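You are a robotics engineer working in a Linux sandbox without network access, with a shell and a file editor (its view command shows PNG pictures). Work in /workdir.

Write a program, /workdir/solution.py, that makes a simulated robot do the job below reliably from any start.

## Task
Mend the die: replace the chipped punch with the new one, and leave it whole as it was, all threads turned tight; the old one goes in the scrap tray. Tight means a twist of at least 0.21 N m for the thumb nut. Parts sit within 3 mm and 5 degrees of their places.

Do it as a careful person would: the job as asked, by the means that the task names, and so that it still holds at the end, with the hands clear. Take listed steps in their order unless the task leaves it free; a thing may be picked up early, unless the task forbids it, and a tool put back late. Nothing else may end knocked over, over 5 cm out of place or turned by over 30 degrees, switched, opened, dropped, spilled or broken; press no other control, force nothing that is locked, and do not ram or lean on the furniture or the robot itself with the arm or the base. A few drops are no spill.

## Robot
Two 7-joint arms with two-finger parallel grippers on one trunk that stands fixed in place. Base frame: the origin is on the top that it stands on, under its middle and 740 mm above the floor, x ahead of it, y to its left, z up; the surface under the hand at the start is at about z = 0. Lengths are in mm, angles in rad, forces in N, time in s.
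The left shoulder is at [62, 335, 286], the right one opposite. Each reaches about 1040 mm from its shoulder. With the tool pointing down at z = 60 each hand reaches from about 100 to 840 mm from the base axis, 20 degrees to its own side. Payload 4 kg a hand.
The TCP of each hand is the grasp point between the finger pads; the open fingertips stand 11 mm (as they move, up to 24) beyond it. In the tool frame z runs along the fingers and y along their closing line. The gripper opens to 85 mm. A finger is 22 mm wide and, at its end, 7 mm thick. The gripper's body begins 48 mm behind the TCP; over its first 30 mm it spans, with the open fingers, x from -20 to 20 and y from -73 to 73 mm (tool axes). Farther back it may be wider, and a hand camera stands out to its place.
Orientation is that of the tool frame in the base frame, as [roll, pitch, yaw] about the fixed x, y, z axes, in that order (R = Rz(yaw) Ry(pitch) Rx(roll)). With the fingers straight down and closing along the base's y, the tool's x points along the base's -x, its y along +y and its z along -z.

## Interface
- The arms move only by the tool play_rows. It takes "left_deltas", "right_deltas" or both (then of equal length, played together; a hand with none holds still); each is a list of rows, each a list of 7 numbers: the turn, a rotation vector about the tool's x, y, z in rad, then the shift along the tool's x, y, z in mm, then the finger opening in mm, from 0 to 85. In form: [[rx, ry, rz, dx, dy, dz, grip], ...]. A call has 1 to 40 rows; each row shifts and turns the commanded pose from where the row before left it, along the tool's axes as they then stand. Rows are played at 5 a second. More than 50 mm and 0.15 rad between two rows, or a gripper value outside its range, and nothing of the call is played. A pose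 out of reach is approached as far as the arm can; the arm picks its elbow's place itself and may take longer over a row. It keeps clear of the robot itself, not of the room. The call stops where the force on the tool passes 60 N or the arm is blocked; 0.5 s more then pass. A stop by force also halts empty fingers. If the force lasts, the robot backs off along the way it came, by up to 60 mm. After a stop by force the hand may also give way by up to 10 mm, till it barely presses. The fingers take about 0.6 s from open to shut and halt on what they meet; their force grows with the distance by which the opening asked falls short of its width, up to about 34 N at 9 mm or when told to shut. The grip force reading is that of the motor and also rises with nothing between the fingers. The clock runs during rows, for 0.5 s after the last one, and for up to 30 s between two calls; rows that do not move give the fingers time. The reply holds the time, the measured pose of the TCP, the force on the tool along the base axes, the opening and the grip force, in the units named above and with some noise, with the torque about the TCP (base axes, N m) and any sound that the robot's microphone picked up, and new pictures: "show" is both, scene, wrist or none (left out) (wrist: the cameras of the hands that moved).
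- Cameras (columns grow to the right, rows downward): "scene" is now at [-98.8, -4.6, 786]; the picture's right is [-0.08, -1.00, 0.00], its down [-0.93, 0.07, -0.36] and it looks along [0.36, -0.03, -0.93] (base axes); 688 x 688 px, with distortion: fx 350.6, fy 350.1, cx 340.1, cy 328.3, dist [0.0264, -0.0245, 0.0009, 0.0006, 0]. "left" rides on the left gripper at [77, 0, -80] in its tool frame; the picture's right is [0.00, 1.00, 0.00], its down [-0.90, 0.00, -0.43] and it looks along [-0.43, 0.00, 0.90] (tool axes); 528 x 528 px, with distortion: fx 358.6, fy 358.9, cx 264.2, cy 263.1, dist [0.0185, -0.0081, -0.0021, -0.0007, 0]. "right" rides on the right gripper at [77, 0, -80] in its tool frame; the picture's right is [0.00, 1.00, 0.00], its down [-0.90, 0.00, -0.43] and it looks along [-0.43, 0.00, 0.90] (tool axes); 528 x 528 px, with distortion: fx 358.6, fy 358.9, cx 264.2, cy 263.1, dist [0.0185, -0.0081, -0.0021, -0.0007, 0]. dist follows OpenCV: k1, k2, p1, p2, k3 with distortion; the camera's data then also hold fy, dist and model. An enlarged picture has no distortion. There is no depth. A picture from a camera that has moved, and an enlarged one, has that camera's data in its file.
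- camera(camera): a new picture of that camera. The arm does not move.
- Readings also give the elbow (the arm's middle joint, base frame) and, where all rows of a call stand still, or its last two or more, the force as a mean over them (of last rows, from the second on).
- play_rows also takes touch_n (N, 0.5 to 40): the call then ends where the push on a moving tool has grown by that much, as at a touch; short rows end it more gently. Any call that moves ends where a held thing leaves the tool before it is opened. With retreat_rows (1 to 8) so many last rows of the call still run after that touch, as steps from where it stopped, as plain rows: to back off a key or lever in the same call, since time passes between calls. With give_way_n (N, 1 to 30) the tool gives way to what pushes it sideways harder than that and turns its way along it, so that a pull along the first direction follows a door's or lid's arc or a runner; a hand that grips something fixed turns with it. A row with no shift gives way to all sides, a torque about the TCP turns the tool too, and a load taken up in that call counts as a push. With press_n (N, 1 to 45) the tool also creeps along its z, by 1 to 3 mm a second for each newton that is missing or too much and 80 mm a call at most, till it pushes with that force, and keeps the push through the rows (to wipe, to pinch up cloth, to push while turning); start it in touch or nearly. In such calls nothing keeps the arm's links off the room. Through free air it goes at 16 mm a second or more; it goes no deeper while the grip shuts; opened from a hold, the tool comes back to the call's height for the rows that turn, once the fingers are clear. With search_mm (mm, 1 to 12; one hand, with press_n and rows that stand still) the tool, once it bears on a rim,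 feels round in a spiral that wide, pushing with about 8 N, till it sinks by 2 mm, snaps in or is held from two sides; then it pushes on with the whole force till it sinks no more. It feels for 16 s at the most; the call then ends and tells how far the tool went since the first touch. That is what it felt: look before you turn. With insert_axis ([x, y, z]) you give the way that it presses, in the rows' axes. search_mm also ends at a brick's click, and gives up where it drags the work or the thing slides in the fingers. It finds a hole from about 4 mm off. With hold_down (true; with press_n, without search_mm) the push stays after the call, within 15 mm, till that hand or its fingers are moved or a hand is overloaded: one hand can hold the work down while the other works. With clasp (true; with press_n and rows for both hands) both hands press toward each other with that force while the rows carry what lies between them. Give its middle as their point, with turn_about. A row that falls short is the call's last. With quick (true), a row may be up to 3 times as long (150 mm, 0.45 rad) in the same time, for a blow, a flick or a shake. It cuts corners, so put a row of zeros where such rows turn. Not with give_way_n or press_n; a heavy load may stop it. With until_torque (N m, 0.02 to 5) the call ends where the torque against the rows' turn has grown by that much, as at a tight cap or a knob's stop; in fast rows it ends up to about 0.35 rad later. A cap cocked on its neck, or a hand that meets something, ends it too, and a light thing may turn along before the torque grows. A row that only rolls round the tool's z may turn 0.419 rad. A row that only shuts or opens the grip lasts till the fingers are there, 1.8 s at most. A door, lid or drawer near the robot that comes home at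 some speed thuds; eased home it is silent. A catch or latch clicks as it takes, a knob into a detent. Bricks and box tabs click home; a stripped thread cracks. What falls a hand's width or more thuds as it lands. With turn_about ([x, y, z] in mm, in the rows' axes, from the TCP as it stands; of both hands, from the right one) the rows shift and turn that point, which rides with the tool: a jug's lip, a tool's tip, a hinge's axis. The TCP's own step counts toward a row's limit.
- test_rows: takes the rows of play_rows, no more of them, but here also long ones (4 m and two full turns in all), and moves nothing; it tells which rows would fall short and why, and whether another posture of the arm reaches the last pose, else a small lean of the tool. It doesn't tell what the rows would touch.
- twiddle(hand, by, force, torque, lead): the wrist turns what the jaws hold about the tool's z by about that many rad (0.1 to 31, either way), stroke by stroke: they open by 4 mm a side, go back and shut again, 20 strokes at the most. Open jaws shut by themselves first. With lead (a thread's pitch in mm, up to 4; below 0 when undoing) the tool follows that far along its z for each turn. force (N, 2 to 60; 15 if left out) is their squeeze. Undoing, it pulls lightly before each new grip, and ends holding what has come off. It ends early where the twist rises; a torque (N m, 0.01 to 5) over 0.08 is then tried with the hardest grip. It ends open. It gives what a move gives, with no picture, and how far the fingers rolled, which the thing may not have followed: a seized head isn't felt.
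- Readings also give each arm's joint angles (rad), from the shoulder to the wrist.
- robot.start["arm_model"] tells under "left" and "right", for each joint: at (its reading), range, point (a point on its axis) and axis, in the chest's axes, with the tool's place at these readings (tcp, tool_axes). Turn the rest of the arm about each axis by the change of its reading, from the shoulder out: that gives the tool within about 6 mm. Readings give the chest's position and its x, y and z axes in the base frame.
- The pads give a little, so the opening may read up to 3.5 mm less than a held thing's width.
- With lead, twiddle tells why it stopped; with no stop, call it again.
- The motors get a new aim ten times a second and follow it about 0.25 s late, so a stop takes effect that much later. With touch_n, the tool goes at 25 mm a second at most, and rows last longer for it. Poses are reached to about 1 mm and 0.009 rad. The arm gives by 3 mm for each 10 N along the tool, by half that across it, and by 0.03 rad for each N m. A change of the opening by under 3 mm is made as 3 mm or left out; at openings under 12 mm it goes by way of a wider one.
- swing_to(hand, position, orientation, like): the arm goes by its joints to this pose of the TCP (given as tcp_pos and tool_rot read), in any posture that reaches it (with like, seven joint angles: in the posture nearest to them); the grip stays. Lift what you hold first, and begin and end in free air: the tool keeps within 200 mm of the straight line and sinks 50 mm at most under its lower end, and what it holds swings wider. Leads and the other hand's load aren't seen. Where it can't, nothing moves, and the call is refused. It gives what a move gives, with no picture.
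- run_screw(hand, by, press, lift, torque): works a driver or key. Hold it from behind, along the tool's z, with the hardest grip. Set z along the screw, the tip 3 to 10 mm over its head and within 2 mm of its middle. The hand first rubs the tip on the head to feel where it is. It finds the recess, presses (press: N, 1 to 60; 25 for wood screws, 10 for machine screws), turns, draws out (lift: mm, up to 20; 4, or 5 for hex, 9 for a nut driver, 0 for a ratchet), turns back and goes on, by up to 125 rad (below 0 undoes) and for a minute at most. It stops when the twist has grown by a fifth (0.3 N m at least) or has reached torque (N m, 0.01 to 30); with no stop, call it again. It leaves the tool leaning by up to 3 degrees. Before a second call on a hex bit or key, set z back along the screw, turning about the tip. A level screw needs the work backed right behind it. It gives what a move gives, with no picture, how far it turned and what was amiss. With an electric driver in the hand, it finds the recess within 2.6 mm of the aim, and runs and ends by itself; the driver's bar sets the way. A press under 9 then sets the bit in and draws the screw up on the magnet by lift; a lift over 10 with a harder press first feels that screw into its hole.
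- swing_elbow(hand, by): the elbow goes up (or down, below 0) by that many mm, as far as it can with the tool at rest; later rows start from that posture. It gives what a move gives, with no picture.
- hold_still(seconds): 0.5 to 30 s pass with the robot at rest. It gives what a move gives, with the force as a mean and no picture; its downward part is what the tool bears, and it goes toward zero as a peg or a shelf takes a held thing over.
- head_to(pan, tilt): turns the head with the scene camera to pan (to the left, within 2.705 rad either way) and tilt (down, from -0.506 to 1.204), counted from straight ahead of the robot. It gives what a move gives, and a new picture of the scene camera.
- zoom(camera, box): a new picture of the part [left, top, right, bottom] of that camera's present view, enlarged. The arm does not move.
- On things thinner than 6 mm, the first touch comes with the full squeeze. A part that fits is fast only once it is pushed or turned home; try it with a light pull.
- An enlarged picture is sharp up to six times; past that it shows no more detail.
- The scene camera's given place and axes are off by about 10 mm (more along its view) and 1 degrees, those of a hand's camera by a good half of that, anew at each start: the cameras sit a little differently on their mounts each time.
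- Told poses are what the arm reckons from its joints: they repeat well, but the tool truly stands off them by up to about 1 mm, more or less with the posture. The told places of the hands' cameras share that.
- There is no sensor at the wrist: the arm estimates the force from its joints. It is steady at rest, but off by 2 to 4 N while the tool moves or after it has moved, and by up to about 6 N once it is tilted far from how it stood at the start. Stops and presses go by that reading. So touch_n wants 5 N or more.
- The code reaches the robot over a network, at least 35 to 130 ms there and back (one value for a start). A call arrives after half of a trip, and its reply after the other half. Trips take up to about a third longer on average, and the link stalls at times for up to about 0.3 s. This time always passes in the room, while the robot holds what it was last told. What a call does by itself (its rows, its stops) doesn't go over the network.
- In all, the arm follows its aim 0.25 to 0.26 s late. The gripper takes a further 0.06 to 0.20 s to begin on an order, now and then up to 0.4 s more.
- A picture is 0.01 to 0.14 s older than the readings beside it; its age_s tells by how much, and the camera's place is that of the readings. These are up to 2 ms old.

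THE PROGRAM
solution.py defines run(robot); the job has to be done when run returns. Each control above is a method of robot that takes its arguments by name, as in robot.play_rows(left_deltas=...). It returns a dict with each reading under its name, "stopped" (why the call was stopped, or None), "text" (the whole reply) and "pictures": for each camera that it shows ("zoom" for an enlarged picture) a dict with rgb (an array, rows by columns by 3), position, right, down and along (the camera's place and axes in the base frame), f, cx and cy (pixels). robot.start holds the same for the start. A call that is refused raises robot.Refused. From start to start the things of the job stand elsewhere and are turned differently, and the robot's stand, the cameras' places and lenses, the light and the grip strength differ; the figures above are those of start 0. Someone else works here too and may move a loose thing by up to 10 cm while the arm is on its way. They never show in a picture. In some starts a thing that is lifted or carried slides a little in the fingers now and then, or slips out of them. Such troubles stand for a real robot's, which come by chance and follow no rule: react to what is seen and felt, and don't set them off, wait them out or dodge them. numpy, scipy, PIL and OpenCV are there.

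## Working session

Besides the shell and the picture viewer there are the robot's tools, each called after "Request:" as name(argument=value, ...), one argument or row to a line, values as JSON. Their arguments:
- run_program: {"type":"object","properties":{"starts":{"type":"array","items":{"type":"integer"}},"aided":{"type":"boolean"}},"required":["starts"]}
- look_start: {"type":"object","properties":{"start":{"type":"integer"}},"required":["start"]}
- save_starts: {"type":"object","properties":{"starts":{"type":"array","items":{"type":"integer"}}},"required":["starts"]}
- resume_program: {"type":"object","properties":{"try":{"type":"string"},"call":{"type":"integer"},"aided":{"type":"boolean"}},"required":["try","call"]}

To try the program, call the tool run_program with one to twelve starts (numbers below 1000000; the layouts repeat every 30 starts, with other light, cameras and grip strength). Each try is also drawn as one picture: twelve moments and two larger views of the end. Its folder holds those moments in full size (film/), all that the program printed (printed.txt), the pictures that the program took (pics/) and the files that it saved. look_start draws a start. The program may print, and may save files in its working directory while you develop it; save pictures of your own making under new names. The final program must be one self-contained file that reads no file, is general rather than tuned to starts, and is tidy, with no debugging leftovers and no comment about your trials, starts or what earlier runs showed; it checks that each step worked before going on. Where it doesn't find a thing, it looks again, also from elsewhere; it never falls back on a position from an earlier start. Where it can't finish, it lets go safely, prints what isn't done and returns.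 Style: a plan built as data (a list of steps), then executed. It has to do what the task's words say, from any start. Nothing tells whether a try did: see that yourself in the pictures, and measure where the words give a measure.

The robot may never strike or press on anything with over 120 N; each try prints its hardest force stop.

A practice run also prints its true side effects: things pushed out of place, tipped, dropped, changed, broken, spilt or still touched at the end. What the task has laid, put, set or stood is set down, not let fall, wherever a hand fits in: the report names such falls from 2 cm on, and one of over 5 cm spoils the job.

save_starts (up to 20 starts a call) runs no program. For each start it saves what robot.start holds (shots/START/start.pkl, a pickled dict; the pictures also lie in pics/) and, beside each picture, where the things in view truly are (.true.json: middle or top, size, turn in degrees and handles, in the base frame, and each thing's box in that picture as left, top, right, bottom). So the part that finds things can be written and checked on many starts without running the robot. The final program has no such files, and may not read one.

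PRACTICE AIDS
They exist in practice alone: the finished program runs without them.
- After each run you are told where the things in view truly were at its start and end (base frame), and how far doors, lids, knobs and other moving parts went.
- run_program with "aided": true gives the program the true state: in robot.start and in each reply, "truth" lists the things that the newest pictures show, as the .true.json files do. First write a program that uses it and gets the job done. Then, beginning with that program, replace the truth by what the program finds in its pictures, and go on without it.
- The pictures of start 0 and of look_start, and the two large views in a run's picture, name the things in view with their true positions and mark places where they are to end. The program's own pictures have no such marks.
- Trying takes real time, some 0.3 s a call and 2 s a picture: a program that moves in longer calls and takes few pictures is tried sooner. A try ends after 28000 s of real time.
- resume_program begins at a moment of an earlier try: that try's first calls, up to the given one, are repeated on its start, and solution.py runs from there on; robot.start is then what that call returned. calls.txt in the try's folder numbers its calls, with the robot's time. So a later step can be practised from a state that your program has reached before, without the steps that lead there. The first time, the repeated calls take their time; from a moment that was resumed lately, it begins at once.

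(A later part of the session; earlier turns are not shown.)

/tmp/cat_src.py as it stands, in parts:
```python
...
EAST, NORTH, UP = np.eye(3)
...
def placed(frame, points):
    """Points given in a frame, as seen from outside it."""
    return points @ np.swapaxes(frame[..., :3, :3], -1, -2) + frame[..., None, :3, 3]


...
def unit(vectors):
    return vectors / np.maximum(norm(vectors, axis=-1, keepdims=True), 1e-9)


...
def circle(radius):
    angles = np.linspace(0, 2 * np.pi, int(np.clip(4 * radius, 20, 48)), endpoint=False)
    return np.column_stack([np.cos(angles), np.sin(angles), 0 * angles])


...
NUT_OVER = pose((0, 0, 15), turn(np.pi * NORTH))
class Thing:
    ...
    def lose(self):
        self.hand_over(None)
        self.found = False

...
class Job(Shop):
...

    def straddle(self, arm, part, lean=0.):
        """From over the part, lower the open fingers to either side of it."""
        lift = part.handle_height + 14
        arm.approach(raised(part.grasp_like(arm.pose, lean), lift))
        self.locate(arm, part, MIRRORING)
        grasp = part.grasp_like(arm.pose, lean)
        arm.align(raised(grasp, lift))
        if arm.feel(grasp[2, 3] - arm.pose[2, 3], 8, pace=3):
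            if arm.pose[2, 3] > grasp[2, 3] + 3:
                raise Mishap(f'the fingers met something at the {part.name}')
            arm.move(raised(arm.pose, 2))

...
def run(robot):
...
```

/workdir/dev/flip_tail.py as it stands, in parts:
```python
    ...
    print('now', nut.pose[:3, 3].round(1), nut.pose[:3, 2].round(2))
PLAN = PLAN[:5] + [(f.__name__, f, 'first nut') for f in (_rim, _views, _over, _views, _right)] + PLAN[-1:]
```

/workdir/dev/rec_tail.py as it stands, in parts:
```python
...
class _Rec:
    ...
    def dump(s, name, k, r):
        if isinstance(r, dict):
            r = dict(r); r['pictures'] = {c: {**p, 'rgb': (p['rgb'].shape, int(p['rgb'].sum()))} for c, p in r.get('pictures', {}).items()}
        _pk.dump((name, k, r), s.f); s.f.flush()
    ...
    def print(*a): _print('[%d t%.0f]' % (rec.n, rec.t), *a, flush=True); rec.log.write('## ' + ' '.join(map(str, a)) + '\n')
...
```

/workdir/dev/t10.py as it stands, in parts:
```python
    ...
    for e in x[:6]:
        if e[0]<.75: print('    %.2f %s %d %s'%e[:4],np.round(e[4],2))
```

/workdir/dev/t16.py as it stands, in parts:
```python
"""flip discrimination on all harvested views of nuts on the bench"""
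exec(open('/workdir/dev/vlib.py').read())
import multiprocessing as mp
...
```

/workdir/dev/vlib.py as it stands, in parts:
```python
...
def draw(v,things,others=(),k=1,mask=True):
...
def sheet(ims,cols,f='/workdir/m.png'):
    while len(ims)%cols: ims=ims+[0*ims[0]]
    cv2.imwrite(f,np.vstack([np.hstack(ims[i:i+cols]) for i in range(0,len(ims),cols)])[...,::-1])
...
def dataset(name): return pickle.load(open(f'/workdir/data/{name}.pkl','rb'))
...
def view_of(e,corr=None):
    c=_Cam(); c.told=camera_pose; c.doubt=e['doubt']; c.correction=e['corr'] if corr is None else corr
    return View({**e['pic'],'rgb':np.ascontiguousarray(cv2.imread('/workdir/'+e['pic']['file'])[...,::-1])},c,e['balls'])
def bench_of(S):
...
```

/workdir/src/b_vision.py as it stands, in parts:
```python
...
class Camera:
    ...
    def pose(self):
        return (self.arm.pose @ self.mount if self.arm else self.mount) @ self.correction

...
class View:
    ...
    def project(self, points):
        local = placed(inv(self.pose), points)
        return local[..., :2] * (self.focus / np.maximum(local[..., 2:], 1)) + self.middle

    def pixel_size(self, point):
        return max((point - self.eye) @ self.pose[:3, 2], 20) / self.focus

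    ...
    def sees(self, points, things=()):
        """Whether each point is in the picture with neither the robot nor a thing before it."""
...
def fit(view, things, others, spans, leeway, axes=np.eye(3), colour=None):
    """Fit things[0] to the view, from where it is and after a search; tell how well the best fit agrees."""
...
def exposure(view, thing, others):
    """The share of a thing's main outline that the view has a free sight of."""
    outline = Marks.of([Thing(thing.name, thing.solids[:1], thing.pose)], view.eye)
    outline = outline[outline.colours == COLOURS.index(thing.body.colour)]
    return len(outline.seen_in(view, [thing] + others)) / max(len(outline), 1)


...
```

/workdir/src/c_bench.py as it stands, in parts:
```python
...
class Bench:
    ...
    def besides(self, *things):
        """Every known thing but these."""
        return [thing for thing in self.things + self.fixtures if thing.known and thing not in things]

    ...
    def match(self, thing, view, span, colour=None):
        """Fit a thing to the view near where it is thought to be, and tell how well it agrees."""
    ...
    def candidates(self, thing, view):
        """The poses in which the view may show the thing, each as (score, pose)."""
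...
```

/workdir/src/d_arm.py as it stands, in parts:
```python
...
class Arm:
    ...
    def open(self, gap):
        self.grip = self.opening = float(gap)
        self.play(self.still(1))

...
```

```bash
cd /workdir && export OMP_NUM_THREADS=1 OPENBLAS_NUM_THREADS=1; cat > dev/t17.py <<'E'
"""finding a lying / flipped nut from scratch"""
exec(open('/workdir/dev/vlib.py').read())
import multiprocessing as mp
def one(run):
    out=[]
    for e in dataset(run):
        a=e['after']['things']['first nut']; fn=e['fn'].split('<')
        if not a['known'] or a['carrier'] or a['pose'][2,2]>.7 or e['cam']!='scene' and e['doubt']>2: continue
        b=bench_of(e['after']); t=b['first nut']; v=view_of(e); o=b.besides(t); P=t.pose; c=placed(P,np.array([[0,0,7.5]]))[0]
        ex=exposure(v,t,o)
        if not v.sees(c[None]+16*unit(v.eye-c),o)[0]: continue
        s0=b.match(t,v,7,'other' if 'straddle' in fn else None); d0=t.pose[:3,2]@P[:3,2]
        im=draw(v,[t],o); px=v.project(c[None])[0]; r=int(30/v.pixel_size(c)); im=cv2.resize(cv2.getRectSubPix(im,(2*r,2*r),tuple(map(float,px))),(190,190))
        t.pose=P; t.lose(); t0=time.time(); F=b.candidates(t,v); best=max(F,key=lambda f:f[0]) if F else None
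        res='none' if not best else '%.2f e%.0f d%.1f'%(best[0],norm(placed(best[1],np.array([[0,0,7.5]]))[0]-c),best[1][:3,2]@P[:3,2])
        for i,s in enumerate(('%s %d %s'%(run[-3:],e['n'],e['cam'][0]),'m%.2f d%.1f x%.1f'%(s0,d0,ex),res)): cv2.putText(im,s,(3,14+(0,16,168)[i]),0,.5,(255,255,255),1)
        bad=not best or best[1][:3,2]@P[:3,2]<.9 or s0<.7 or d0<.9
        out.append((bad,abs(P[2,2])<.7,im,time.time()-t0))
    return out
R=sum(mp.Pool(2).map(one,sys.argv[1:],1),[])
print('rim',sum(r[1] for r in R),'bad',sum(r[0] and r[1] for r in R),'over',sum(not r[1] for r in R),'bad',sum(r[0] and not r[1] for r in R),'time',max(r[3] for r in R))
sheet([r[2] for r in R if r[0]][:48],8)
E
timeout 570 python dev/t17.py 024_start210 024_start211 024_start215 024_start227
```

```text
rim 58 bad 5 over 54 bad 38 time 3.7223050594329834
```

View /workdir/m.png

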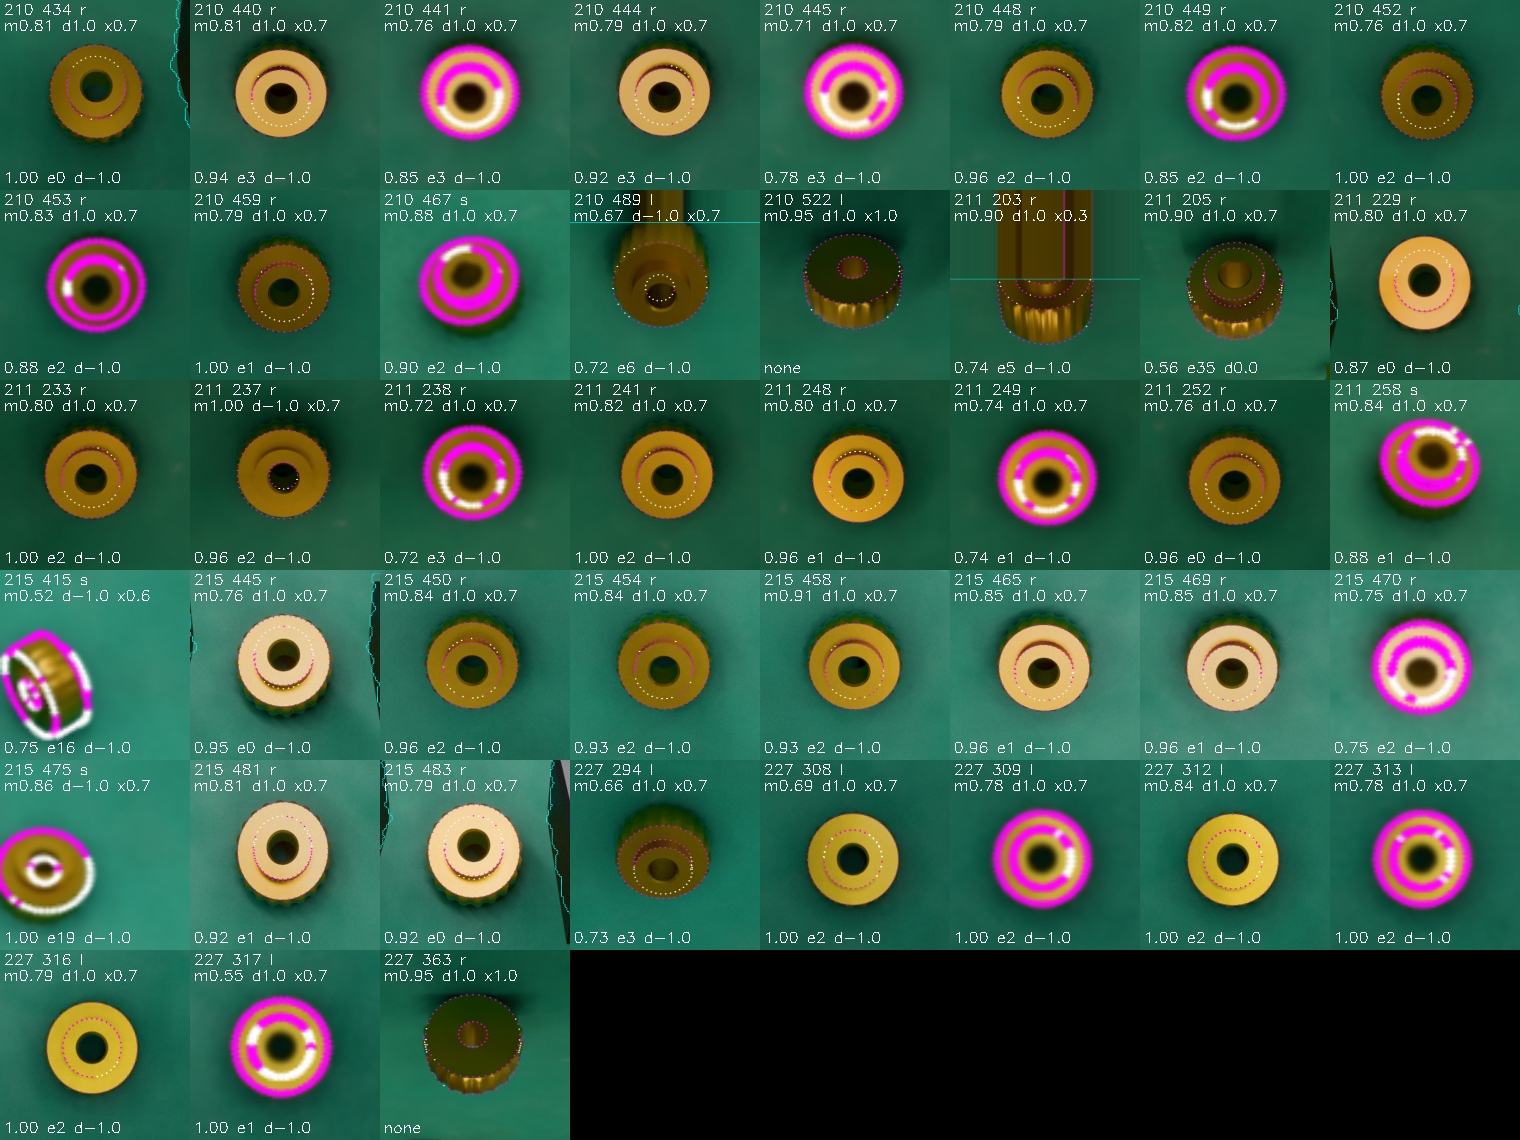

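```bash
cd /workdir && export OMP_NUM_THREADS=1 OPENBLAS_NUM_THREADS=1; cat > dev/t16.py <<'E'
"""flip discrimination on all harvested views of nuts on the bench"""
exec(open('/workdir/dev/vlib.py').read())
import multiprocessing as mp
def one(run):
    out=[]
    for e in dataset(run):
        if e['cam']=='scene' or e['doubt']>2: continue
        fn=e['fn'].split('<')
        for nm in('first nut','second nut'):
            a=e['after']['things'][nm]
            if not a['known'] or a['carrier'] or a['doubt']>2: continue
            if fn[0]=='locate' and e['who']!=nm or fn[0]=='check_hold': continue
            b=bench_of(e['after']); t=b[nm]; v=view_of(e); o=b.besides(t)
            over=t.pose[2,2]<-.7 or run=='023_start197' and nm=='first nut' and e['n']>580 or run=='024_start211' and e['n']==263
            if t.lying: continue
            if t.pose[2,2]<0: t.local=t.local@NUT_OVER
            if exposure(v,t,o)<.6: continue
            sc=fit(v,[t],o,[7,7,0,0,0,0],[3,3,0,0,0,0],colour='other' if 'straddle' in fn else None)
            if sc<.5: continue
            r=np.linspace(6.2,12.2,25); pts=placed(t.pose,r[:,None,None]*circle(9)+15*UP).reshape(-1,3)
            seen=v.sees(pts+UP,o).reshape(25,-1).all(0)
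            if seen.mean()<.6: continue
            g=np.log(cv2.remap(v.rgb,v.project(pts).astype(np.float32)[None],None,cv2.INTER_LINEAR)[0].sum(-1)+20).reshape(25,-1)[:,seen]
            d=np.diff(g[::2],2,axis=0); res=g-np.polyval(np.polyfit(r,g,1),r[:,None])
            ang=np.degrees(np.arccos(unit(v.eye-t.centre)[2]))
            out.append((run,e['n'],fn[0]+'<'+fn[1],over,ang,v.pixel_size(t.centre),np.percentile(np.ptp(res,axis=0),70),np.percentile(np.abs(d).max(0),70),np.ptp(res,axis=0).mean(),np.percentile(np.ptp(res,axis=0),50)))
    return out
R=sum(mp.Pool(2).map(one,sys.argv[1:],1),[]); pickle.dump(R,open('/tmp/t16.pkl','wb'))
for z in(True,False):
  for k in(6,7,8,9):
    print('zoomed' if z else 'wide',k,'upright',np.percentile([r[k] for r in R if not r[3] and (r[5]<.3)==z],[50,90,98,100]),'over',np.percentile([r[k] for r in R if r[3] and (r[5]<.3)==z and r[4]>14],[0,5,20,50]))
for r in sorted([r for r in R if not r[3] and r[5]<.3],key=lambda r:-r[6])[:6]+sorted([r for r in R if r[3]],key=lambda r:r[6])[:12]: print(*r[:4],'%.0f %.2f | %.2f %.2f %.2f %.2f'%r[4:])
E
timeout 570 python dev/t16.py $(ls data | grep -E '^0(1[6-9]|2[0-4])' | sed 's/.pkl//')
```

```text
multiprocessing.pool.RemoteTraceback: 
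"""
Traceback (most recent call last):
  File "/workdir/dev/t16.py", line 26, in one
    out.append((run,e['n'],fn[0]+'<'+fn[1],over,ang,v.pixel_size(t.centre),np.percentile(np.ptp(res,axis=0),70),np.percentile(np.abs(d).max(0),70),np.ptp(res,axis=0).mean(),np.percentile(np.ptp(res,axis=0),50)))
                                     ~~^^^
IndexError: list index out of range
"""

The above exception was the direct cause of the following exception:

Traceback (most recent call last):
  File "/workdir/dev/t16.py", line 28, in <module>
    R=sum(mp.Pool(2).map(one,sys.argv[1:],1),[]); pickle.dump(R,open('/tmp/t16.pkl','wb'))
          ~~~~~~~~~~~~~~^^^^^^^^^^^^^^^^^^^^
IndexError: list index out of range
```

```bash
cd /workdir && wc -l src/*.py && ls dev runs | head -100 && cat dev/t16.py
```

```text
  358 src/a_base.py
  316 src/b_vision.py
  213 src/c_bench.py
  384 src/d_arm.py
  216 src/e_shop.py
  447 src/f_job.py
 1934 total
dev:
all.sh
build.sh
c30.pkl
calsets.pkl
calsets.py
d1.py
d2.py
d3.py
d4.py
d5.py
dbg.py
ed.py
flip_tail.py
harvest.py
hist.py
holdlog.py
inserr.py
kin.py
layouts.pkl
mis.py
mock.py
mocktail.py
mont.py
probe_tail.py
probes.py
q1.py
q2.py
q3.py
rdbg.py
rec_tail.py
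rect.py
replay.py
seq.py
slides.py
slips.py
t10.py
t11.py
t12.py
t13.py
t14.py
t15.py
t15b.py
t16.py
t17.py
t5.py
t6.py
t7.py
t8.py
t9.py
twists.py
vlib.py
xlib.py
yaws.py

runs:
002_start1
004_start0
005_start0
006_start0
007_start13
007_start21
007_start25
008_start0
008_start30
009_start30
010_start30
011_start0
012_start0
012_start1
012_start4
013_start2
014_start1
014_start14
014_start19
014_start2
014_start23
014_start4
015_start1
016_start33
016_start35
016_start36
016_start37
016_start38
016_start39
016_start42
016_start44
016_start48
016_start49
016_start55
016_start56
017_start40
017_start41
017_start45
017_start46
017_start47
017_start50
017_start52
017_start54
017_start57
"""flip discrimination on all harvested views of nuts on the bench"""
exec(open('/workdir/dev/vlib.py').read())
import multiprocessing as mp
def one(run):
    out=[]
    for e in dataset(run):
        if e['cam']=='scene' or e['doubt']>2: continue
        fn=e['fn'].split('<')
        for nm in('first nut','second nut'):
            a=e['after']['things'][nm]
            if not a['known'] or a['carrier'] or a['doubt']>2: continue
            if fn[0]=='locate' and e['who']!=nm or fn[0]=='check_hold': continue
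            b=bench_of(e['after']); t=b[nm]; v=view_of(e); o=b.besides(t)
            over=t.pose[2,2]<-.7 or run=='023_start197' and nm=='first nut' and e['n']>580 or run=='024_start211' and e['n']==263
            if t.lying: continue
            if t.pose[2,2]<0: t.local=t.local@NUT_OVER
            if exposure(v,t,o)<.6: continue
            sc=fit(v,[t],o,[7,7,0,0,0,0],[3,3,0,0,0,0],colour='other' if 'straddle' in fn else None)
            if sc<.5: continue
            r=np.linspace(6.2,12.2,25); pts=placed(t.pose,r[:,None,None]*circle(9)+15*UP).reshape(-1,3)
            seen=v.sees(pts+UP,o).reshape(25,-1).all(0)
            if seen.mean()<.6: continue
            g=np.log(cv2.remap(v.rgb,v.project(pts).astype(np.float32)[None],None,cv2.INTER_LINEAR)[0].sum(-1)+20).reshape(25,-1)[:,seen]
            d=np.diff(g[::2],2,axis=0); res=g-np.polyval(np.polyfit(r,g,1),r[:,None])
            ang=np.degrees(np.arccos(unit(v.eye-t.centre)[2]))
            out.append((run,e['n'],fn[0]+'<'+fn[1],over,ang,v.pixel_size(t.centre),np.percentile(np.ptp(res,axis=0),70),np.percentile(np.abs(d).max(0),70),np.ptp(res,axis=0).mean(),np.percentile(np.ptp(res,axis=0),50)))
    return out
R=sum(mp.Pool(2).map(one,sys.argv[1:],1),[]); pickle.dump(R,open('/tmp/t16.pkl','wb'))
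for z in(True,False):
  for k in(6,7,8,9):
    print('zoomed' if z else 'wide',k,'upright',np.percentile([r[k] for r in R if not r[3] and (r[5]<.3)==z],[50,90,98,100]),'over',np.percentile([r[k] for r in R if r[3] and (r[5]<.3)==z and r[4]>14],[0,5,20,50]))
for r in sorted([r for r in R if not r[3] and r[5]<.3],key=lambda r:-r[6])[:6]+sorted([r for r in R if r[3]],key=lambda r:r[6])[:12]: print(*r[:4],'%.0f %.2f | %.2f %.2f %.2f %.2f'%r[4:])
```

```bash
cd /workdir && cat src/a_base.py src/b_vision.py
```

```text
"""Mend a die: swap its chipped punch for the new one and put it together again.

The things of the job are modelled as stacks of simple solids.  The same models are matched to
the pictures, tell what hides what, and are the obstacles round which the arms' paths are planned.
Lengths are in mm, angles in rad, and poses are 4 x 4 matrices in the base frame.
"""
import contextlib
import itertools
import re
from collections import Counter
from dataclasses import dataclass

import cv2
import numpy as np
from numpy.linalg import inv, norm
from scipy.spatial.transform import Rotation


class Mishap(Exception):
    """Something did not go as planned; the step may be tried again."""


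class NoWay(Mishap):
    """An arm cannot get where it should."""


# --------------------------------------------------------------------------------------- poses

EAST, NORTH, UP = np.eye(3)
DOWNWARD = np.column_stack([NORTH, EAST, -UP])      # a tool that points down, at heading 0
HEADINGS = np.arange(24) * np.pi / 12


def turn(vector):
    """The rotation matrices of rotation vectors."""
    vector = np.array(vector, float)
    return Rotation.from_rotvec(vector.reshape(-1, 3)).as_matrix().reshape(vector.shape + (3,))


def turn_of(axes):
    """The rotation vectors of rotation matrices."""
    return Rotation.from_matrix(np.array(axes).reshape(-1, 3, 3)).as_rotvec().reshape(axes.shape[:-1])


def pose(position=(0, 0, 0), axes=np.eye(3)):
    position = np.asarray(position, float)
    result = np.zeros(np.broadcast_shapes(position.shape[:-1], axes.shape[:-2]) + (4, 4))
    result[..., :3, :3], result[..., :3, 3], result[..., 3, 3] = axes, position, 1
    return result


def spun(angle, axis=UP):
    return pose(axes=turn(np.multiply.outer(angle, axis)))


def pointing(headings, lean=0.):
    """The axes of a tool that points down but for a lean about its closing line."""
    return turn(np.multiply.outer(headings, UP)) @ DOWNWARD @ turn(np.multiply.outer(lean, NORTH))


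def raised(frame, height):
    return pose(np.multiply.outer(height, UP)) @ frame


def placed(frame, points):
    """Points given in a frame, as seen from outside it."""
    return points @ np.swapaxes(frame[..., :3, :3], -1, -2) + frame[..., None, :3, 3]


def nudge(frame, change):
    """The motion that shifts and turns by the six numbers of change, in the axes of frame."""
    return frame @ pose(change[..., :3], turn(change[..., 3:])) @ inv(frame)


def unit(vectors):
    return vectors / np.maximum(norm(vectors, axis=-1, keepdims=True), 1e-9)


def axes_along(vector):
    """Axes whose z runs along the vector."""
    along = unit(vector)
    side = unit(np.cross(along, np.eye(3)[np.abs(along).argmin()]))
    return np.column_stack([side, np.cross(along, side), along])


def bearing(vectors):
    return np.arctan2(vectors[..., 1], vectors[..., 0])


def heading(frame):
    """The bearing of a frame's y axis: a tool's closing line, or the way across a plate."""
    return bearing(frame[..., :3, 1])


def wrapped(angle, period=2 * np.pi):
    return (angle + period / 2) % period - period / 2


def grid(*axes):
    return np.stack(np.meshgrid(*axes, indexing='ij'), -1).reshape(-1, len(axes))


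def ranked(options, costs):
    """The options whose cost is finite, the cheapest first."""
    return options[np.argsort(costs, kind='stable')[:np.isfinite(costs).sum()]]


# -------------------------------------------------------------------------------------- things

@dataclass(frozen=True)
class Solid:
    """An upright box, or a cylinder where it has no width, in the frame of its thing."""
    length: float
    width: float
    bottom: float
    top: float
    colour: str = ''        # of its top face; a solid without one is not looked for
    x: float = 0
    y: float = 0
    bevel: float = 0        # by this much the top face is smaller all round
    holes: tuple = ()       # (x, diameter) of each hole in the top face
    flanks: bool = False    # the outline of a cylinder's side is looked for, even when it stands

    @property
    def thick(self):
        """Whether it is more than an outline."""
        return self.top - self.bottom > 1

    @property
    def middle(self):
        return np.array([self.x, self.y, (self.top + self.bottom) / 2])

    def distance(self, points):
        x, y = np.abs(points[..., 0] - self.x), np.abs(points[..., 1] - self.y)
        z = np.maximum(self.bottom - points[..., 2], points[..., 2] - self.top)
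        if self.width:
            beyond = np.stack([x - self.length / 2, y - self.width / 2, z])
        else:
            beyond = np.stack([np.hypot(x, y) - self.length / 2, z])
        return norm(np.maximum(beyond, 0), axis=0) + np.minimum(beyond.max(0), 0)

    def crosses(self, points, eye):
        """Whether the solid stands between each point and the eye."""
        start = points - self.middle
        way = eye - points + 1e-9
        half = np.array([self.length, self.width or self.length, self.top - self.bottom]) / 2
        ends = np.stack([(-half - start) / way, (half - start) / way])
        enter, leave = np.maximum(ends.min(0).max(-1), 0), np.minimum(ends.max(0).min(-1), 1)
        if self.width:
            return enter < leave
        nearest = -(start * way)[:, :2].sum(-1) / (way * way)[:, :2].sum(-1)
        passing = start + np.clip(nearest, enter, leave)[:, None] * way
        return (enter < leave) & (norm(passing[:, :2], axis=-1) < half[0])

    def patch(self, up):
        """Points on the side that is turned up, well within its edges."""
        if self.width:
            points = grid(np.linspace(-.44, .44, 9) * self.length, np.linspace(-.37, .37, 4) * self.width, [0])
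        elif abs(up[2]) > .7:
            points = .3 * self.length * circle(0)[::3]
        else:
            return self.length / 2 * unit(up * (1, 1, 0)) + np.linspace(self.bottom + 3, self.top - 3, 7)[:, None] * UP
        for x, diameter in self.holes:
            points = points[norm(points - x * EAST, axis=-1) > diameter / 2 + 4]
        return points + (self.x, self.y, self.top if up[2] > 0 else self.bottom)

    def contours(self, eye, lying):
        """Its edges, each as points, their tangents, a point on the inner side and a colour."""
        facing = UP if self.width or self.flanks or eye[2] > self.middle[2] else -UP
        height = self.top - self.bottom
        centre = self.middle + height / 2 * facing
        a, b = self.length / 2 - self.bevel, self.width / 2 - self.bevel
        if self.width:
            for along, across, reach, offset in ((EAST, NORTH, a, b), (NORTH, EAST, b, a)) if eye[2] > self.top else ():
                steps = np.linspace(5 - reach, reach - 5, int(np.clip(reach / 2.5, 4, 32)))[:, None]
                for side in (-offset, offset):
                    yield centre + steps * along + side * across, along, centre, self.colour
        else:
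            radial = circle(a)
            yield centre + a * radial, np.cross(UP, radial), centre - facing, self.colour
        for x, diameter in self.holes:
            radial, middle = circle(diameter / 2), centre + x * EAST
            yield middle + diameter / 2 * radial, np.cross(UP, radial), middle + diameter * radial, self.colour
        if self.flanks or lying and not self.width:
            axis = centre - np.arange(2, height - 1, 1.5)[:, None] * facing
            side = unit(np.cross(UP, eye - centre)) * self.length / 2
            for sign in (-1, 1):
                yield axis + sign * side, UP, axis, 'other'
            radial, foot = circle(self.length / 2), centre - height * facing
            yield foot + self.length / 2 * radial, np.cross(UP, radial), foot + 3 * facing, 'other'


def circle(radius):
    angles = np.linspace(0, 2 * np.pi, int(np.clip(4 * radius, 20, 48)), endpoint=False)
    return np.column_stack([np.cos(angles), np.sin(angles), 0 * angles])


def rod(diameter, bottom, top, colour='', **details):
    return Solid(diameter, 0, bottom, top, colour, **details)


POST_X, PITCH, THREAD = 52, 1.25, 7.5       # the posts' places; their thread's pitch and length
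SHOULDER = 93                               # the height at which the posts narrow to their studs
NUT_HOME = 98                               # the height of a nut's foot when it is screwed down
POST_HOLES = ((-POST_X, 14.5), (POST_X, 14.5))
DIE = (Solid(160, 96, 0, 20, 'dark', bevel=.4), Solid(126, 40, 20, 60),
       Solid(136, 44, 60, 70, 'steel', holes=((0, 11.2),)),
       *(rod(14, 70, 84, 'steel', x=x, bevel=.9) for x in (-22, 22)),
       *(rod(13, 70, SHOULDER, x=x) for x in (-POST_X, POST_X)),
       *(rod(8, SHOULDER, 115, 'steel', x=x, bevel=.9) for x in (-POST_X, POST_X)))
DIE_MIDDLE = np.array([[0, 0, 70]])
BACKING_PLATE = (Solid(136, 44, 0, 18, 'blue', holes=POST_HOLES),)
SHANK_PLATE = (Solid(136, 44, 0, 10, 'black', holes=POST_HOLES), rod(18, 10, 36.7, 'steel', bevel=.4))
NUT = (rod(30, 4, 15, 'gold', bevel=.9, holes=((0, 8.7),)), rod(18, 0, 4, 'gold', flanks=True))
PUNCH_STEM = (rod(9, 11, 30, flanks=True), rod(5, 0, 11, flanks=True))
NEW_PUNCH = (rod(14, 30, 44, 'gold', bevel=.9, flanks=True), *PUNCH_STEM)
OLD_PUNCH = (rod(14, 30, 44, 'red', flanks=True), *PUNCH_STEM)
TRAY_FLOOR = 4
TRAY = (Solid(130, 100, 25.9, 26, 'red'), Solid(130, 100, 2.4, 2.5, 'red'), Solid(130, 100, 0, TRAY_FLOOR),
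        *(Solid(130, 5, 0, 26, y=y) for y in (-47.5, 47.5)), *(Solid(5, 100, 0, 26, x=x) for x in (-62.5, 62.5)))
RACK = (Solid(77, 37, 0, 33, 'white', holes=((-20, 10.5), (20, 10.5))), Solid(110, 17, 0, 3))
LEAFLET = (Solid(420, 297, -4, 0, 'other'), Solid(420, 230, -50, 0, y=-33))
MAST = (rod(94, 0, 46), rod(50, 46, 88), Solid(177, 46, 86, 118, x=-6.5), rod(72, 86, 118, x=-68))
POLE, POLE_FOOT = (rod(38, 0, 720),), pose((5, 0, 102), turn(-.248 * NORTH))
COLUMN = (rod(96, 0, 230), rod(112, 230, 345))

UPRIGHT = np.eye(4)
LEAFLET_STANDING = pose((0, 0, 132.5), turn(1.037 * EAST))
PUNCH_LYING = pose((-22, 0, 2.5), turn(1.44 * NORTH))
NUT_ON_RIM = pose((-7.5, 0, 14.7), turn(np.pi / 2 * NORTH))
NUT_OVER = pose((0, 0, 15), turn(np.pi * NORTH))


class Thing:
    """Solids with a pose.  A thing may ride on a carrier: the die, the tray or an arm."""

    def __init__(self, name, solids, where=None, postures=(UPRIGHT,), doubt=0):
        self.name, self.solids, self.body = name, solids, solids[0]
        self.postures = postures        # the ways in which it can rest on a level top
        self.doubt = doubt              # how far it may be from where it is thought to be
        self.carrier, self.found = None, where is not None
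        self.local = where if self.found else postures[0]
        self.extent = max(norm([abs(s.x) + s.length / 2, abs(s.y) + (s.width or s.length) / 2,
                                max(s.top, -s.bottom)]) for s in solids)

    @property
    def known(self):
        return self.found and (self.carrier is None or self.carrier.known)

    @property
    def pose(self):
        return self.local if self.carrier is None else self.carrier.pose @ self.local

    @pose.setter
    def pose(self, where):
        self.local = where if self.carrier is None else inv(self.carrier.pose) @ where

    @property
    def centre(self):
        """The middle of its first solid."""
        return placed(self.pose, self.body.middle[None])[0]

    @property
    def upright(self):
        return self.pose[2, 2] > .7

    @property
    def lying(self):
        return abs(self.pose[2, 2]) < .7

    @property
    def posture(self):
        return min(self.postures, key=lambda posture: abs(posture[2, 2] - self.pose[2, 2]))

    @property
    def breadth(self):
        return self.body.width or self.body.length

    @property
    def round(self):
        """Whether it is the same however it is turned about the vertical."""
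        return not (self.lying or self.body.width)

    def hand_over(self, carrier):
        where, self.carrier = self.pose, carrier
        self.pose = where

    def lose(self):
        self.hand_over(None)
        self.found = False

    def distance(self, points, within=100):
        local = placed(inv(self.pose), points)
        near = (local ** 2).sum(-1) < (self.extent + within) ** 2
        result, local = np.full(near.shape, float(within)), local[near]
        result[near] = np.min([solid.distance(local) for solid in self.solids if solid.thick], axis=0)
        return result

    def hides(self, points, eye):
        back = inv(self.pose)
        points, eye = placed(back, points), placed(back, eye[None])[0]
        return np.any([solid.crosses(points, eye) for solid in self.solids if solid.thick], axis=0)


class Part(Thing):
    """A thing that the hands move.

    Its seat is where it comes to rest when it is put on the die, in the die's frame, and its entry
    is how far above that it is still clear of the die.  Its handle is the solid that the fingers cover.
    """

    def __init__(self, name, solids, seat, entry, postures=(UPRIGHT,), handle=None):
        super().__init__(name, solids, postures=postures)
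        self.seat, self.entry, self.handle = pose(seat), entry, handle or self.body
        self.girth = self.handle.width or self.handle.length
        self.opening = self.girth + 13

    @property
    def handle_height(self):
        return self.girth if self.lying else self.handle.top - self.handle.bottom

    def grasps(self, lean, headings=HEADINGS):
        """The poses of a tool that grips it with this lean, with the fingertips just above the handle's foot."""
        if self.body.width:
            headings = heading(self.pose) + np.array([0, np.pi])
        elif self.lying:
            headings = bearing(self.pose[:3, 2]) + np.array([-np.pi / 2, np.pi / 2])
        depth, sine = .39 * (14 if self.lying else self.handle_height), np.sin(lean)
        depth = min(depth, (depth - (11 - 10 * abs(sine)) * abs(sine)) / np.cos(lean))
        middle = placed(self.pose, self.handle.middle[None])[0]
        return pose(middle, pointing(headings, lean)) @ pose((10 * sine, 0, depth - fingertip(self.girth)))

    def grasp_like(self, tool, lean=0.):
        """Its grasp with this lean whose heading is nearest to that of the tool."""
        grasps = self.grasps(lean, heading(tool)[None])
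        return grasps[np.argmin(np.abs(wrapped(heading(grasps) - heading(tool))))]

    def held_by(self, tool):
        """Its pose in a tool that grips it.  A round one is taken to be turned as the tool is."""
        twist = self.round * (heading(tool) - heading(self.pose)) * np.sign(self.pose[2, 2])
        return inv(tool) @ self.pose @ spun(twist)

    def turnings(self, where):
        """The poses that are as good as this one."""
        return where @ spun(HEADINGS) if abs(where[2, 2]) > .7 and not self.body.width else where[None]

    def balls(self):
        """Balls in its own frame that roughly fill it."""
        if self.body.width:
            return np.array([(x, y, 9, 11) for x in np.linspace(-60, 60, 7) for y in (-13, 13)])
        if self.body.flanks:
            return np.array([(0, 0, z, 6) for z in (6, 17, 28, 38)])
< truncated lines 353-395 >
...if arm else camera_pose(picture)
        self.correction, self.calibrated = np.eye(4), False

    @property
    def pose(self):
        return (self.arm.pose @ self.mount if self.arm else self.mount) @ self.correction

    def told(self, picture):
        """The told pose for a picture.  On a hand, the place is reckoned from the tool's, so that the two agree."""
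        told = camera_pose(picture)
        return pose((self.arm.pose @ self.mount)[:3, 3], told[:3, :3]) if self.arm else told

    def box(self, point, radius):
        """The part of the picture that shows a ball round this point."""
        x, y, depth = placed(inv(self.pose), point[None])[0]
        half = np.clip(radius * self.focus / max(depth, 1), self.size / 12, self.size / 2)
        middle = np.clip(self.middle + self.focus * np.array([x, y]) / max(depth, 1), half, self.size - half)
        corner = (middle - half).astype(int)
        return [*corner.tolist(), *(corner + int(2 * half)).tolist()]

    def adopt(self, view, doubt):
        """Take over the error that was found in the place of this view."""
        self.correction, self.doubt, self.calibrated = inv(view.told) @ view.pose, doubt, True
        view.doubt = doubt


class View:
    """An undistorted picture, the place of its camera, and which of its pixels the robot leaves clear."""

    def __init__(self, picture, camera, balls):
        self.told, self.doubt = camera.told(picture), camera.doubt
        self.pose = self.told @ camera.correction
        self.focus, self.middle = picture['f'], np.array([picture['cx'], picture['cy']])
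        self.rgb = cv2.GaussianBlur(picture['rgb'].astype(np.float32), (0, 0), .8)
        self.bits = colour_bits(self.rgb)
        self.clear = self.clear_of(balls)

    def clear_of(self, balls):
        height, width = self.bits.shape
        pixels = grid(np.arange(1.5, height, 4), np.arange(1.5, width, 4))[:, ::-1]
        rays = unit(np.column_stack([(pixels - self.middle) / self.focus, np.ones(len(pixels))]))
        centres = placed(inv(self.pose), balls[:, :3])
        tangents = (centres ** 2).sum(-1) - balls[:, 3] ** 2
        ahead = (tangents > 400) & (centres[:, 2] > 0)
        missed = (rays @ centres[ahead].T < np.sqrt(tangents[ahead])).all(-1)
        clear = cv2.resize(missed.reshape(len(np.arange(1.5, height, 4)), -1).astype(np.uint8), (width, height)) > 0
        clear[:2] = clear[-2:] = clear[:, :2] = clear[:, -2:] = False
        return clear

    @property
    def eye(self):
        return self.pose[:3, 3]

    def project(self, points):
        local = placed(inv(self.pose), points)
        return local[..., :2] * (self.focus / np.maximum(local[..., 2:], 1)) + self.middle

    def pixel_size(self, point):
        return max((point - self.eye) @ self.pose[:3, 2], 20) / self.focus

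    def lookup(self, points):
        """The pixels that show these points, as an index, and whether those are in clear view."""
        pixels = np.clip(self.project(points) + .5, 0, np.array(self.bits.shape[::-1]) - 1).astype(int)
        index = pixels[..., 1], pixels[..., 0]
        return index, self.clear[index]

    def shows(self, points, colour):
        index, clear = self.lookup(points)
        return clear & (self.bits[index] >> COLOURS.index(colour) & 1 > 0)

    def sees(self, points, things=()):
        """Whether each point is in the picture with neither the robot nor a thing before it."""
        seen = self.lookup(points)[1]
        for thing in things:
            if seen.any():
                seen[seen] = ~thing.hides(points[seen], self.eye)
        return seen


@dataclass
class Marks:
    """Points on the edges of things, with normals that point outward, square to the line of sight."""
    points: np.ndarray
    normals: np.ndarray
    colours: np.ndarray

    @classmethod
    def of(cls, things, eye):
        found = [(np.zeros((0, 3)), np.zeros((0, 3)), np.zeros(0, int))]
        for thing in things:
            local_eye = placed(inv(thing.pose), eye[None])[0]
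            for solid in (solid for solid in thing.solids if solid.colour or solid.flanks):
                for points, tangents, inner, colour in solid.contours(local_eye, thing.lying):
                    normals = unit(np.cross(tangents, points - local_eye))
                    normals *= np.sign((normals * (points - inner)).sum(-1, keepdims=True))
                    if colour:
                        found.append((placed(thing.pose, points), normals @ thing.pose[:3, :3].T,
                                      np.full(len(points), COLOURS.index(colour))))
        return cls(*map(np.concatenate, zip(*found)))

    def __getitem__(self, chosen):
        return Marks(self.points[chosen], self.normals[chosen], self.colours[chosen])

    def __len__(self):
        return len(self.points)

    def seen_in(self, view, things):
        return self[view.sees(self.points + .5 * self.normals + 1.5 * unit(view.eye - self.points), things)]

    def contrast(self, view, motions, reach):
        """For each motion of the marks, how well they lie on edges with their colour inside."""
        scores = []
        for some in np.array_split(motions, 1 + len(motions) * len(self) // 100000):
            inner, seen = view.lookup(placed(some, self.points - reach * self.normals))
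            outer, seen_too = view.lookup(placed(some, self.points + reach * self.normals))
            colour = (view.bits[inner] >> self.colours & 1) * (1 - (view.bits[outer] >> self.colours & 1))
            step = np.minimum(np.abs(view.rgb[inner] - view.rgb[outer]).sum(-1) / 60, 1)
            scores.append(((colour + step) * (seen & seen_too)).mean(-1))
        return np.concatenate(scores)

    def offsets(self, view, reach):
        """How far along its normal the picture has an edge near each mark, and how clear that is."""
        pixel = view.pixel_size(self.points.mean(0))
        reach, spacing = max(reach, 2 * pixel), max(reach / 16, pixel / 2)
        steps = np.arange(-round(reach / spacing) - 2, round(reach / spacing) + 3) * spacing
        pixels = view.project(self.points[:, None] + steps[:, None] * self.normals[:, None])
        profile = cv2.remap(view.rgb, pixels.astype(np.float32), None, cv2.INTER_LINEAR, None, cv2.BORDER_REPLICATE)
        slope, steps = norm(profile[:, 2:] - profile[:, :-2], axis=-1) * pixel / spacing, steps[1:-1]
        before, middle, after = slope[:, :-2], slope[:, 1:-1], slope[:, 2:]
        merit = np.sqrt(middle) * (middle >= before) * (middle > after) * np.exp(-(steps[1:-1] / reach) ** 2)
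        best = np.arange(len(self)), merit.argmax(-1)
        shift = (after - before)[best] / np.maximum(2 * (2 * middle - before - after)[best], 1e-6)
        clearness = np.clip((middle[best] - 3) / 12, 0, 1) * (merit[best] > 0)
        return steps[1:-1][best[1]] + np.clip(shift, -.5, .5) * spacing, clearness


def leverage(marks, frame):
    """How far each mark moves along its normal for each of the six ways in which frame may move."""
    normals = marks.normals @ frame[:3, :3]
    return np.hstack([normals, np.cross(placed(inv(frame), marks.points), normals)])


def search(view, things, others, frame, spans):
    """Move things[0], with the rest riding on it, to its best match within spans in the axes of frame."""
    marks = Marks.of(things, view.eye).seen_in(view, things + others)
    if len(marks) < 12:
        return
    marks = marks[::1 + len(marks) // 160]
    arm = norm(marks.points - frame[:3, 3], axis=-1).mean()
    step = max(1.2, view.pixel_size(frame[:3, 3]), max(spans[:3]) / 9)
    counts = np.ceil(np.multiply(spans, [1, 1, 1, arm, arm, arm]) / step).astype(int)
    changes = grid(*(np.linspace(-span, span, 2 * count + 1) for span, count in zip(spans, counts)))
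    motions = nudge(frame, changes)
    remoteness = norm(changes / np.maximum(spans, 1e-9), axis=-1)
    things[0].pose = motions[np.argmax(marks.contrast(view, motions, step) - .03 * remoteness)] @ things[0].pose


def settle(views, things, others, frame, leeway, reaches, camera_leeway=np.zeros(6)):
    """Fit the pose of things[0], and with camera_leeway that of the views, to the edges in the views."""
    leeway = np.maximum(np.r_[leeway, camera_leeway], 1e-6)
    total = np.zeros(12)
    for reach in reaches:
        rows, misses, weights, scales = [], [], [], []
        for view in views:
            marks = Marks.of(things, view.eye).seen_in(view, things + others)
            if len(marks):
                miss, clearness = marks.offsets(view, reach)
                rows.append(np.hstack([leverage(marks, frame), -leverage(marks, view.pose)]))
                misses.append(miss)
                weights.append(clearness)
                scales.append(np.full(len(marks), max(reach / 3, view.pixel_size(frame[:3, 3]) / 2)))
        if not rows:
            break
        rows, misses, weights, scales = map(np.concatenate, (rows, misses, weights, scales))
        change = np.zeros(12)
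        for _ in range(6):
            trust = weights / (scales ** 2 + (misses - rows @ change) ** 2) / 8
            change = np.linalg.solve((rows.T * trust) @ rows + np.diag(leeway ** -2.),
                                     (rows.T * trust) @ misses - total / leeway ** 2)
        total += change
        motion, step = nudge(frame, change[:6]), nudge(np.eye(4), change[6:])
        things[0].pose, frame = motion @ things[0].pose, motion @ frame
        for view in views:
            view.pose = view.pose @ step


def colouring(view, things, others, colour=None):
    """The share of the things' upper faces in view that shows their own colour, or this one."""
    shown = [[]]
    for thing, solid in ((thing, solid) for thing in things for solid in thing.solids if solid.colour):
        points = placed(thing.pose, solid.patch(thing.pose[2, :3]))
        seen = view.sees(points + unit(view.eye - points), things + others)
        own = 'other' if solid.colour == 'steel' else solid.colour      # steel mirrors whatever is over it
        shown.append(view.shows(points[seen], colour or own))
    return np.concatenate(shown).sum() / max(sum(map(len, shown)), 3)


def agreement(view, things, others, colour=None):
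    """How well the view bears out the things where they are thought to be, from 0 to 1.

    Edges are judged for each direction in the picture by itself, and the worst one counts.
    """
    marks = Marks.of(things, view.eye).seen_in(view, things + others)
    if len(marks) < 16:
        return 0
    slack = max(.6 + things[0].extent / 120, view.doubt / 6, view.pixel_size(marks.points.mean(0)))
    miss, clearness = marks.offsets(view, 1.5 * slack)
    weights = (marks.normals @ view.pose[:3, :3] @ circle(0)[:10].T) ** 4
    shares = ((np.abs(miss) < slack) & (clearness > .2)) @ weights / np.maximum(weights.sum(0), 2)
    return shares.min() * colouring(view, things, others, colour)


def fit(view, things, others, spans, leeway, axes=np.eye(3), colour=None):
    """Fit things[0] to the view, from where it is and after a search; tell how well the best fit agrees."""
    thing, before, fits = things[0], things[0].local, []
    for odds, reaches, searching in ((1, COARSE, False), (.95, FINE, False), (.85, COARSE, True)):
        thing.local = before
        if searching:
            search(view, things, others, pose(thing.centre, axes), spans)
        settle([view], [thing], things[1:] + others, pose(thing.centre, axes), leeway, reaches)
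        score = agreement(view, things, others, colour)
        fits.append((odds * score, score, thing.local))
    _, score, thing.local = max(fits, key=lambda each: each[0])
    return score


def fit_either_way(view, nut, others, spans, leeway, colour):
    """Fit a loose nut as it is and turned over.  Seen at a slant, its collar shows which is right."""
    fits, slanted = [], abs(unit(view.eye - nut.centre) @ nut.pose[:3, 2]) < .97
    for change in (UPRIGHT, NUT_OVER)[:1 + slanted]:
        nut.local = nut.local @ change
        score, collar = fit(view, [nut], others, spans, leeway, colour=colour), .4      # for one that is hidden
        marks = Marks.of([Thing('collar', nut.solids[1:], nut.pose)], view.eye).seen_in(view, [nut] + others)
        if len(marks) > 8:
            miss, clearness = marks.offsets(view, 1)
            collar = np.mean((np.abs(miss) < .7) * clearness)
        fits.append((score * collar, score, nut.local))
    _, score, nut.local = max(fits, key=lambda each: each[0])
    return score


def exposure(view, thing, others):
    """The share of a thing's main outline that the view has a free sight of."""
    outline = Marks.of([Thing(thing.name, thing.solids[:1], thing.pose)], view.eye)
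    outline = outline[outline.colours == COLOURS.index(thing.body.colour)]
    return len(outline.seen_in(view, [thing] + others)) / max(len(outline), 1)


def sightings(view, things, others, posture, top, count=6, least=.25):
    """The likeliest poses of things[0] in this posture, anywhere on the bench's top."""
    thing, above = things[0], 2000 * UP
    thing.pose = posture
    marks = Marks.of(things, above)
    marks = marks[~np.any([each.hides(marks.points + .5 * marks.normals + 1.5 * UP, above) for each in things], 0)]
    marks = marks[::1 + len(marks) // 100]
    middle = thing.centre + thing.upright * (thing.body.top - thing.body.bottom) / 2 * UP
    step = np.clip(thing.breadth / 12, 2, 14)
    cells = grid(*(np.arange(low, high, step) for low, high in ROOM), middle[2:])
    cells = cells[~view.shows(cells, 'mat')]
    if thing.breadth < 40:
        cells = cells[view.sees(cells, others)]
    ring = cells[:, None] + .33 * thing.breadth * circle(0)[::2]
    cells = cells[view.shows(ring, thing.body.colour).mean(-1) > .35]
    reach = norm(marks.points[:, :2] - middle[:2], axis=-1).max()
    period = 1e-9 if thing.round else np.pi if thing.upright else 2 * np.pi
    turns = spun(np.arange(0, period, 1.5 * step / reach)) @ pose(-middle)
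    foot = marks.points[marks.points[:, 2] < marks.points[:, 2].min() + 15]
    cells = cells[top.distance(cells) < thing.extent / 3]
    motions, scores = np.zeros((0, 4, 4)), np.zeros(0)
    for some in np.array_split(cells, 1 + len(cells) * len(turns) // 20000):
        more = (pose(some)[:, None] @ turns).reshape(-1, 4, 4)
        more = more[(top.distance(placed(more, foot[::1 + len(foot) // 6])) < -15).mean(-1) > .6]
        motions, scores = np.concatenate([motions, more]), np.append(scores, marks[::5].contrast(view, more, step))
        best = np.argsort(-scores)[:4000]
        motions, scores = motions[best], scores[best]
    scores, places, found = marks.contrast(view, motions, step), placed(motions, middle[None])[:, 0], []
    while len(found) < count and scores.max(initial=0) > least:
        found.append(motions[scores.argmax()] @ posture)
        scores[norm(places - places[scores.argmax()], axis=-1) < min(thing.breadth / 2, 60)] = 0
    return found
```

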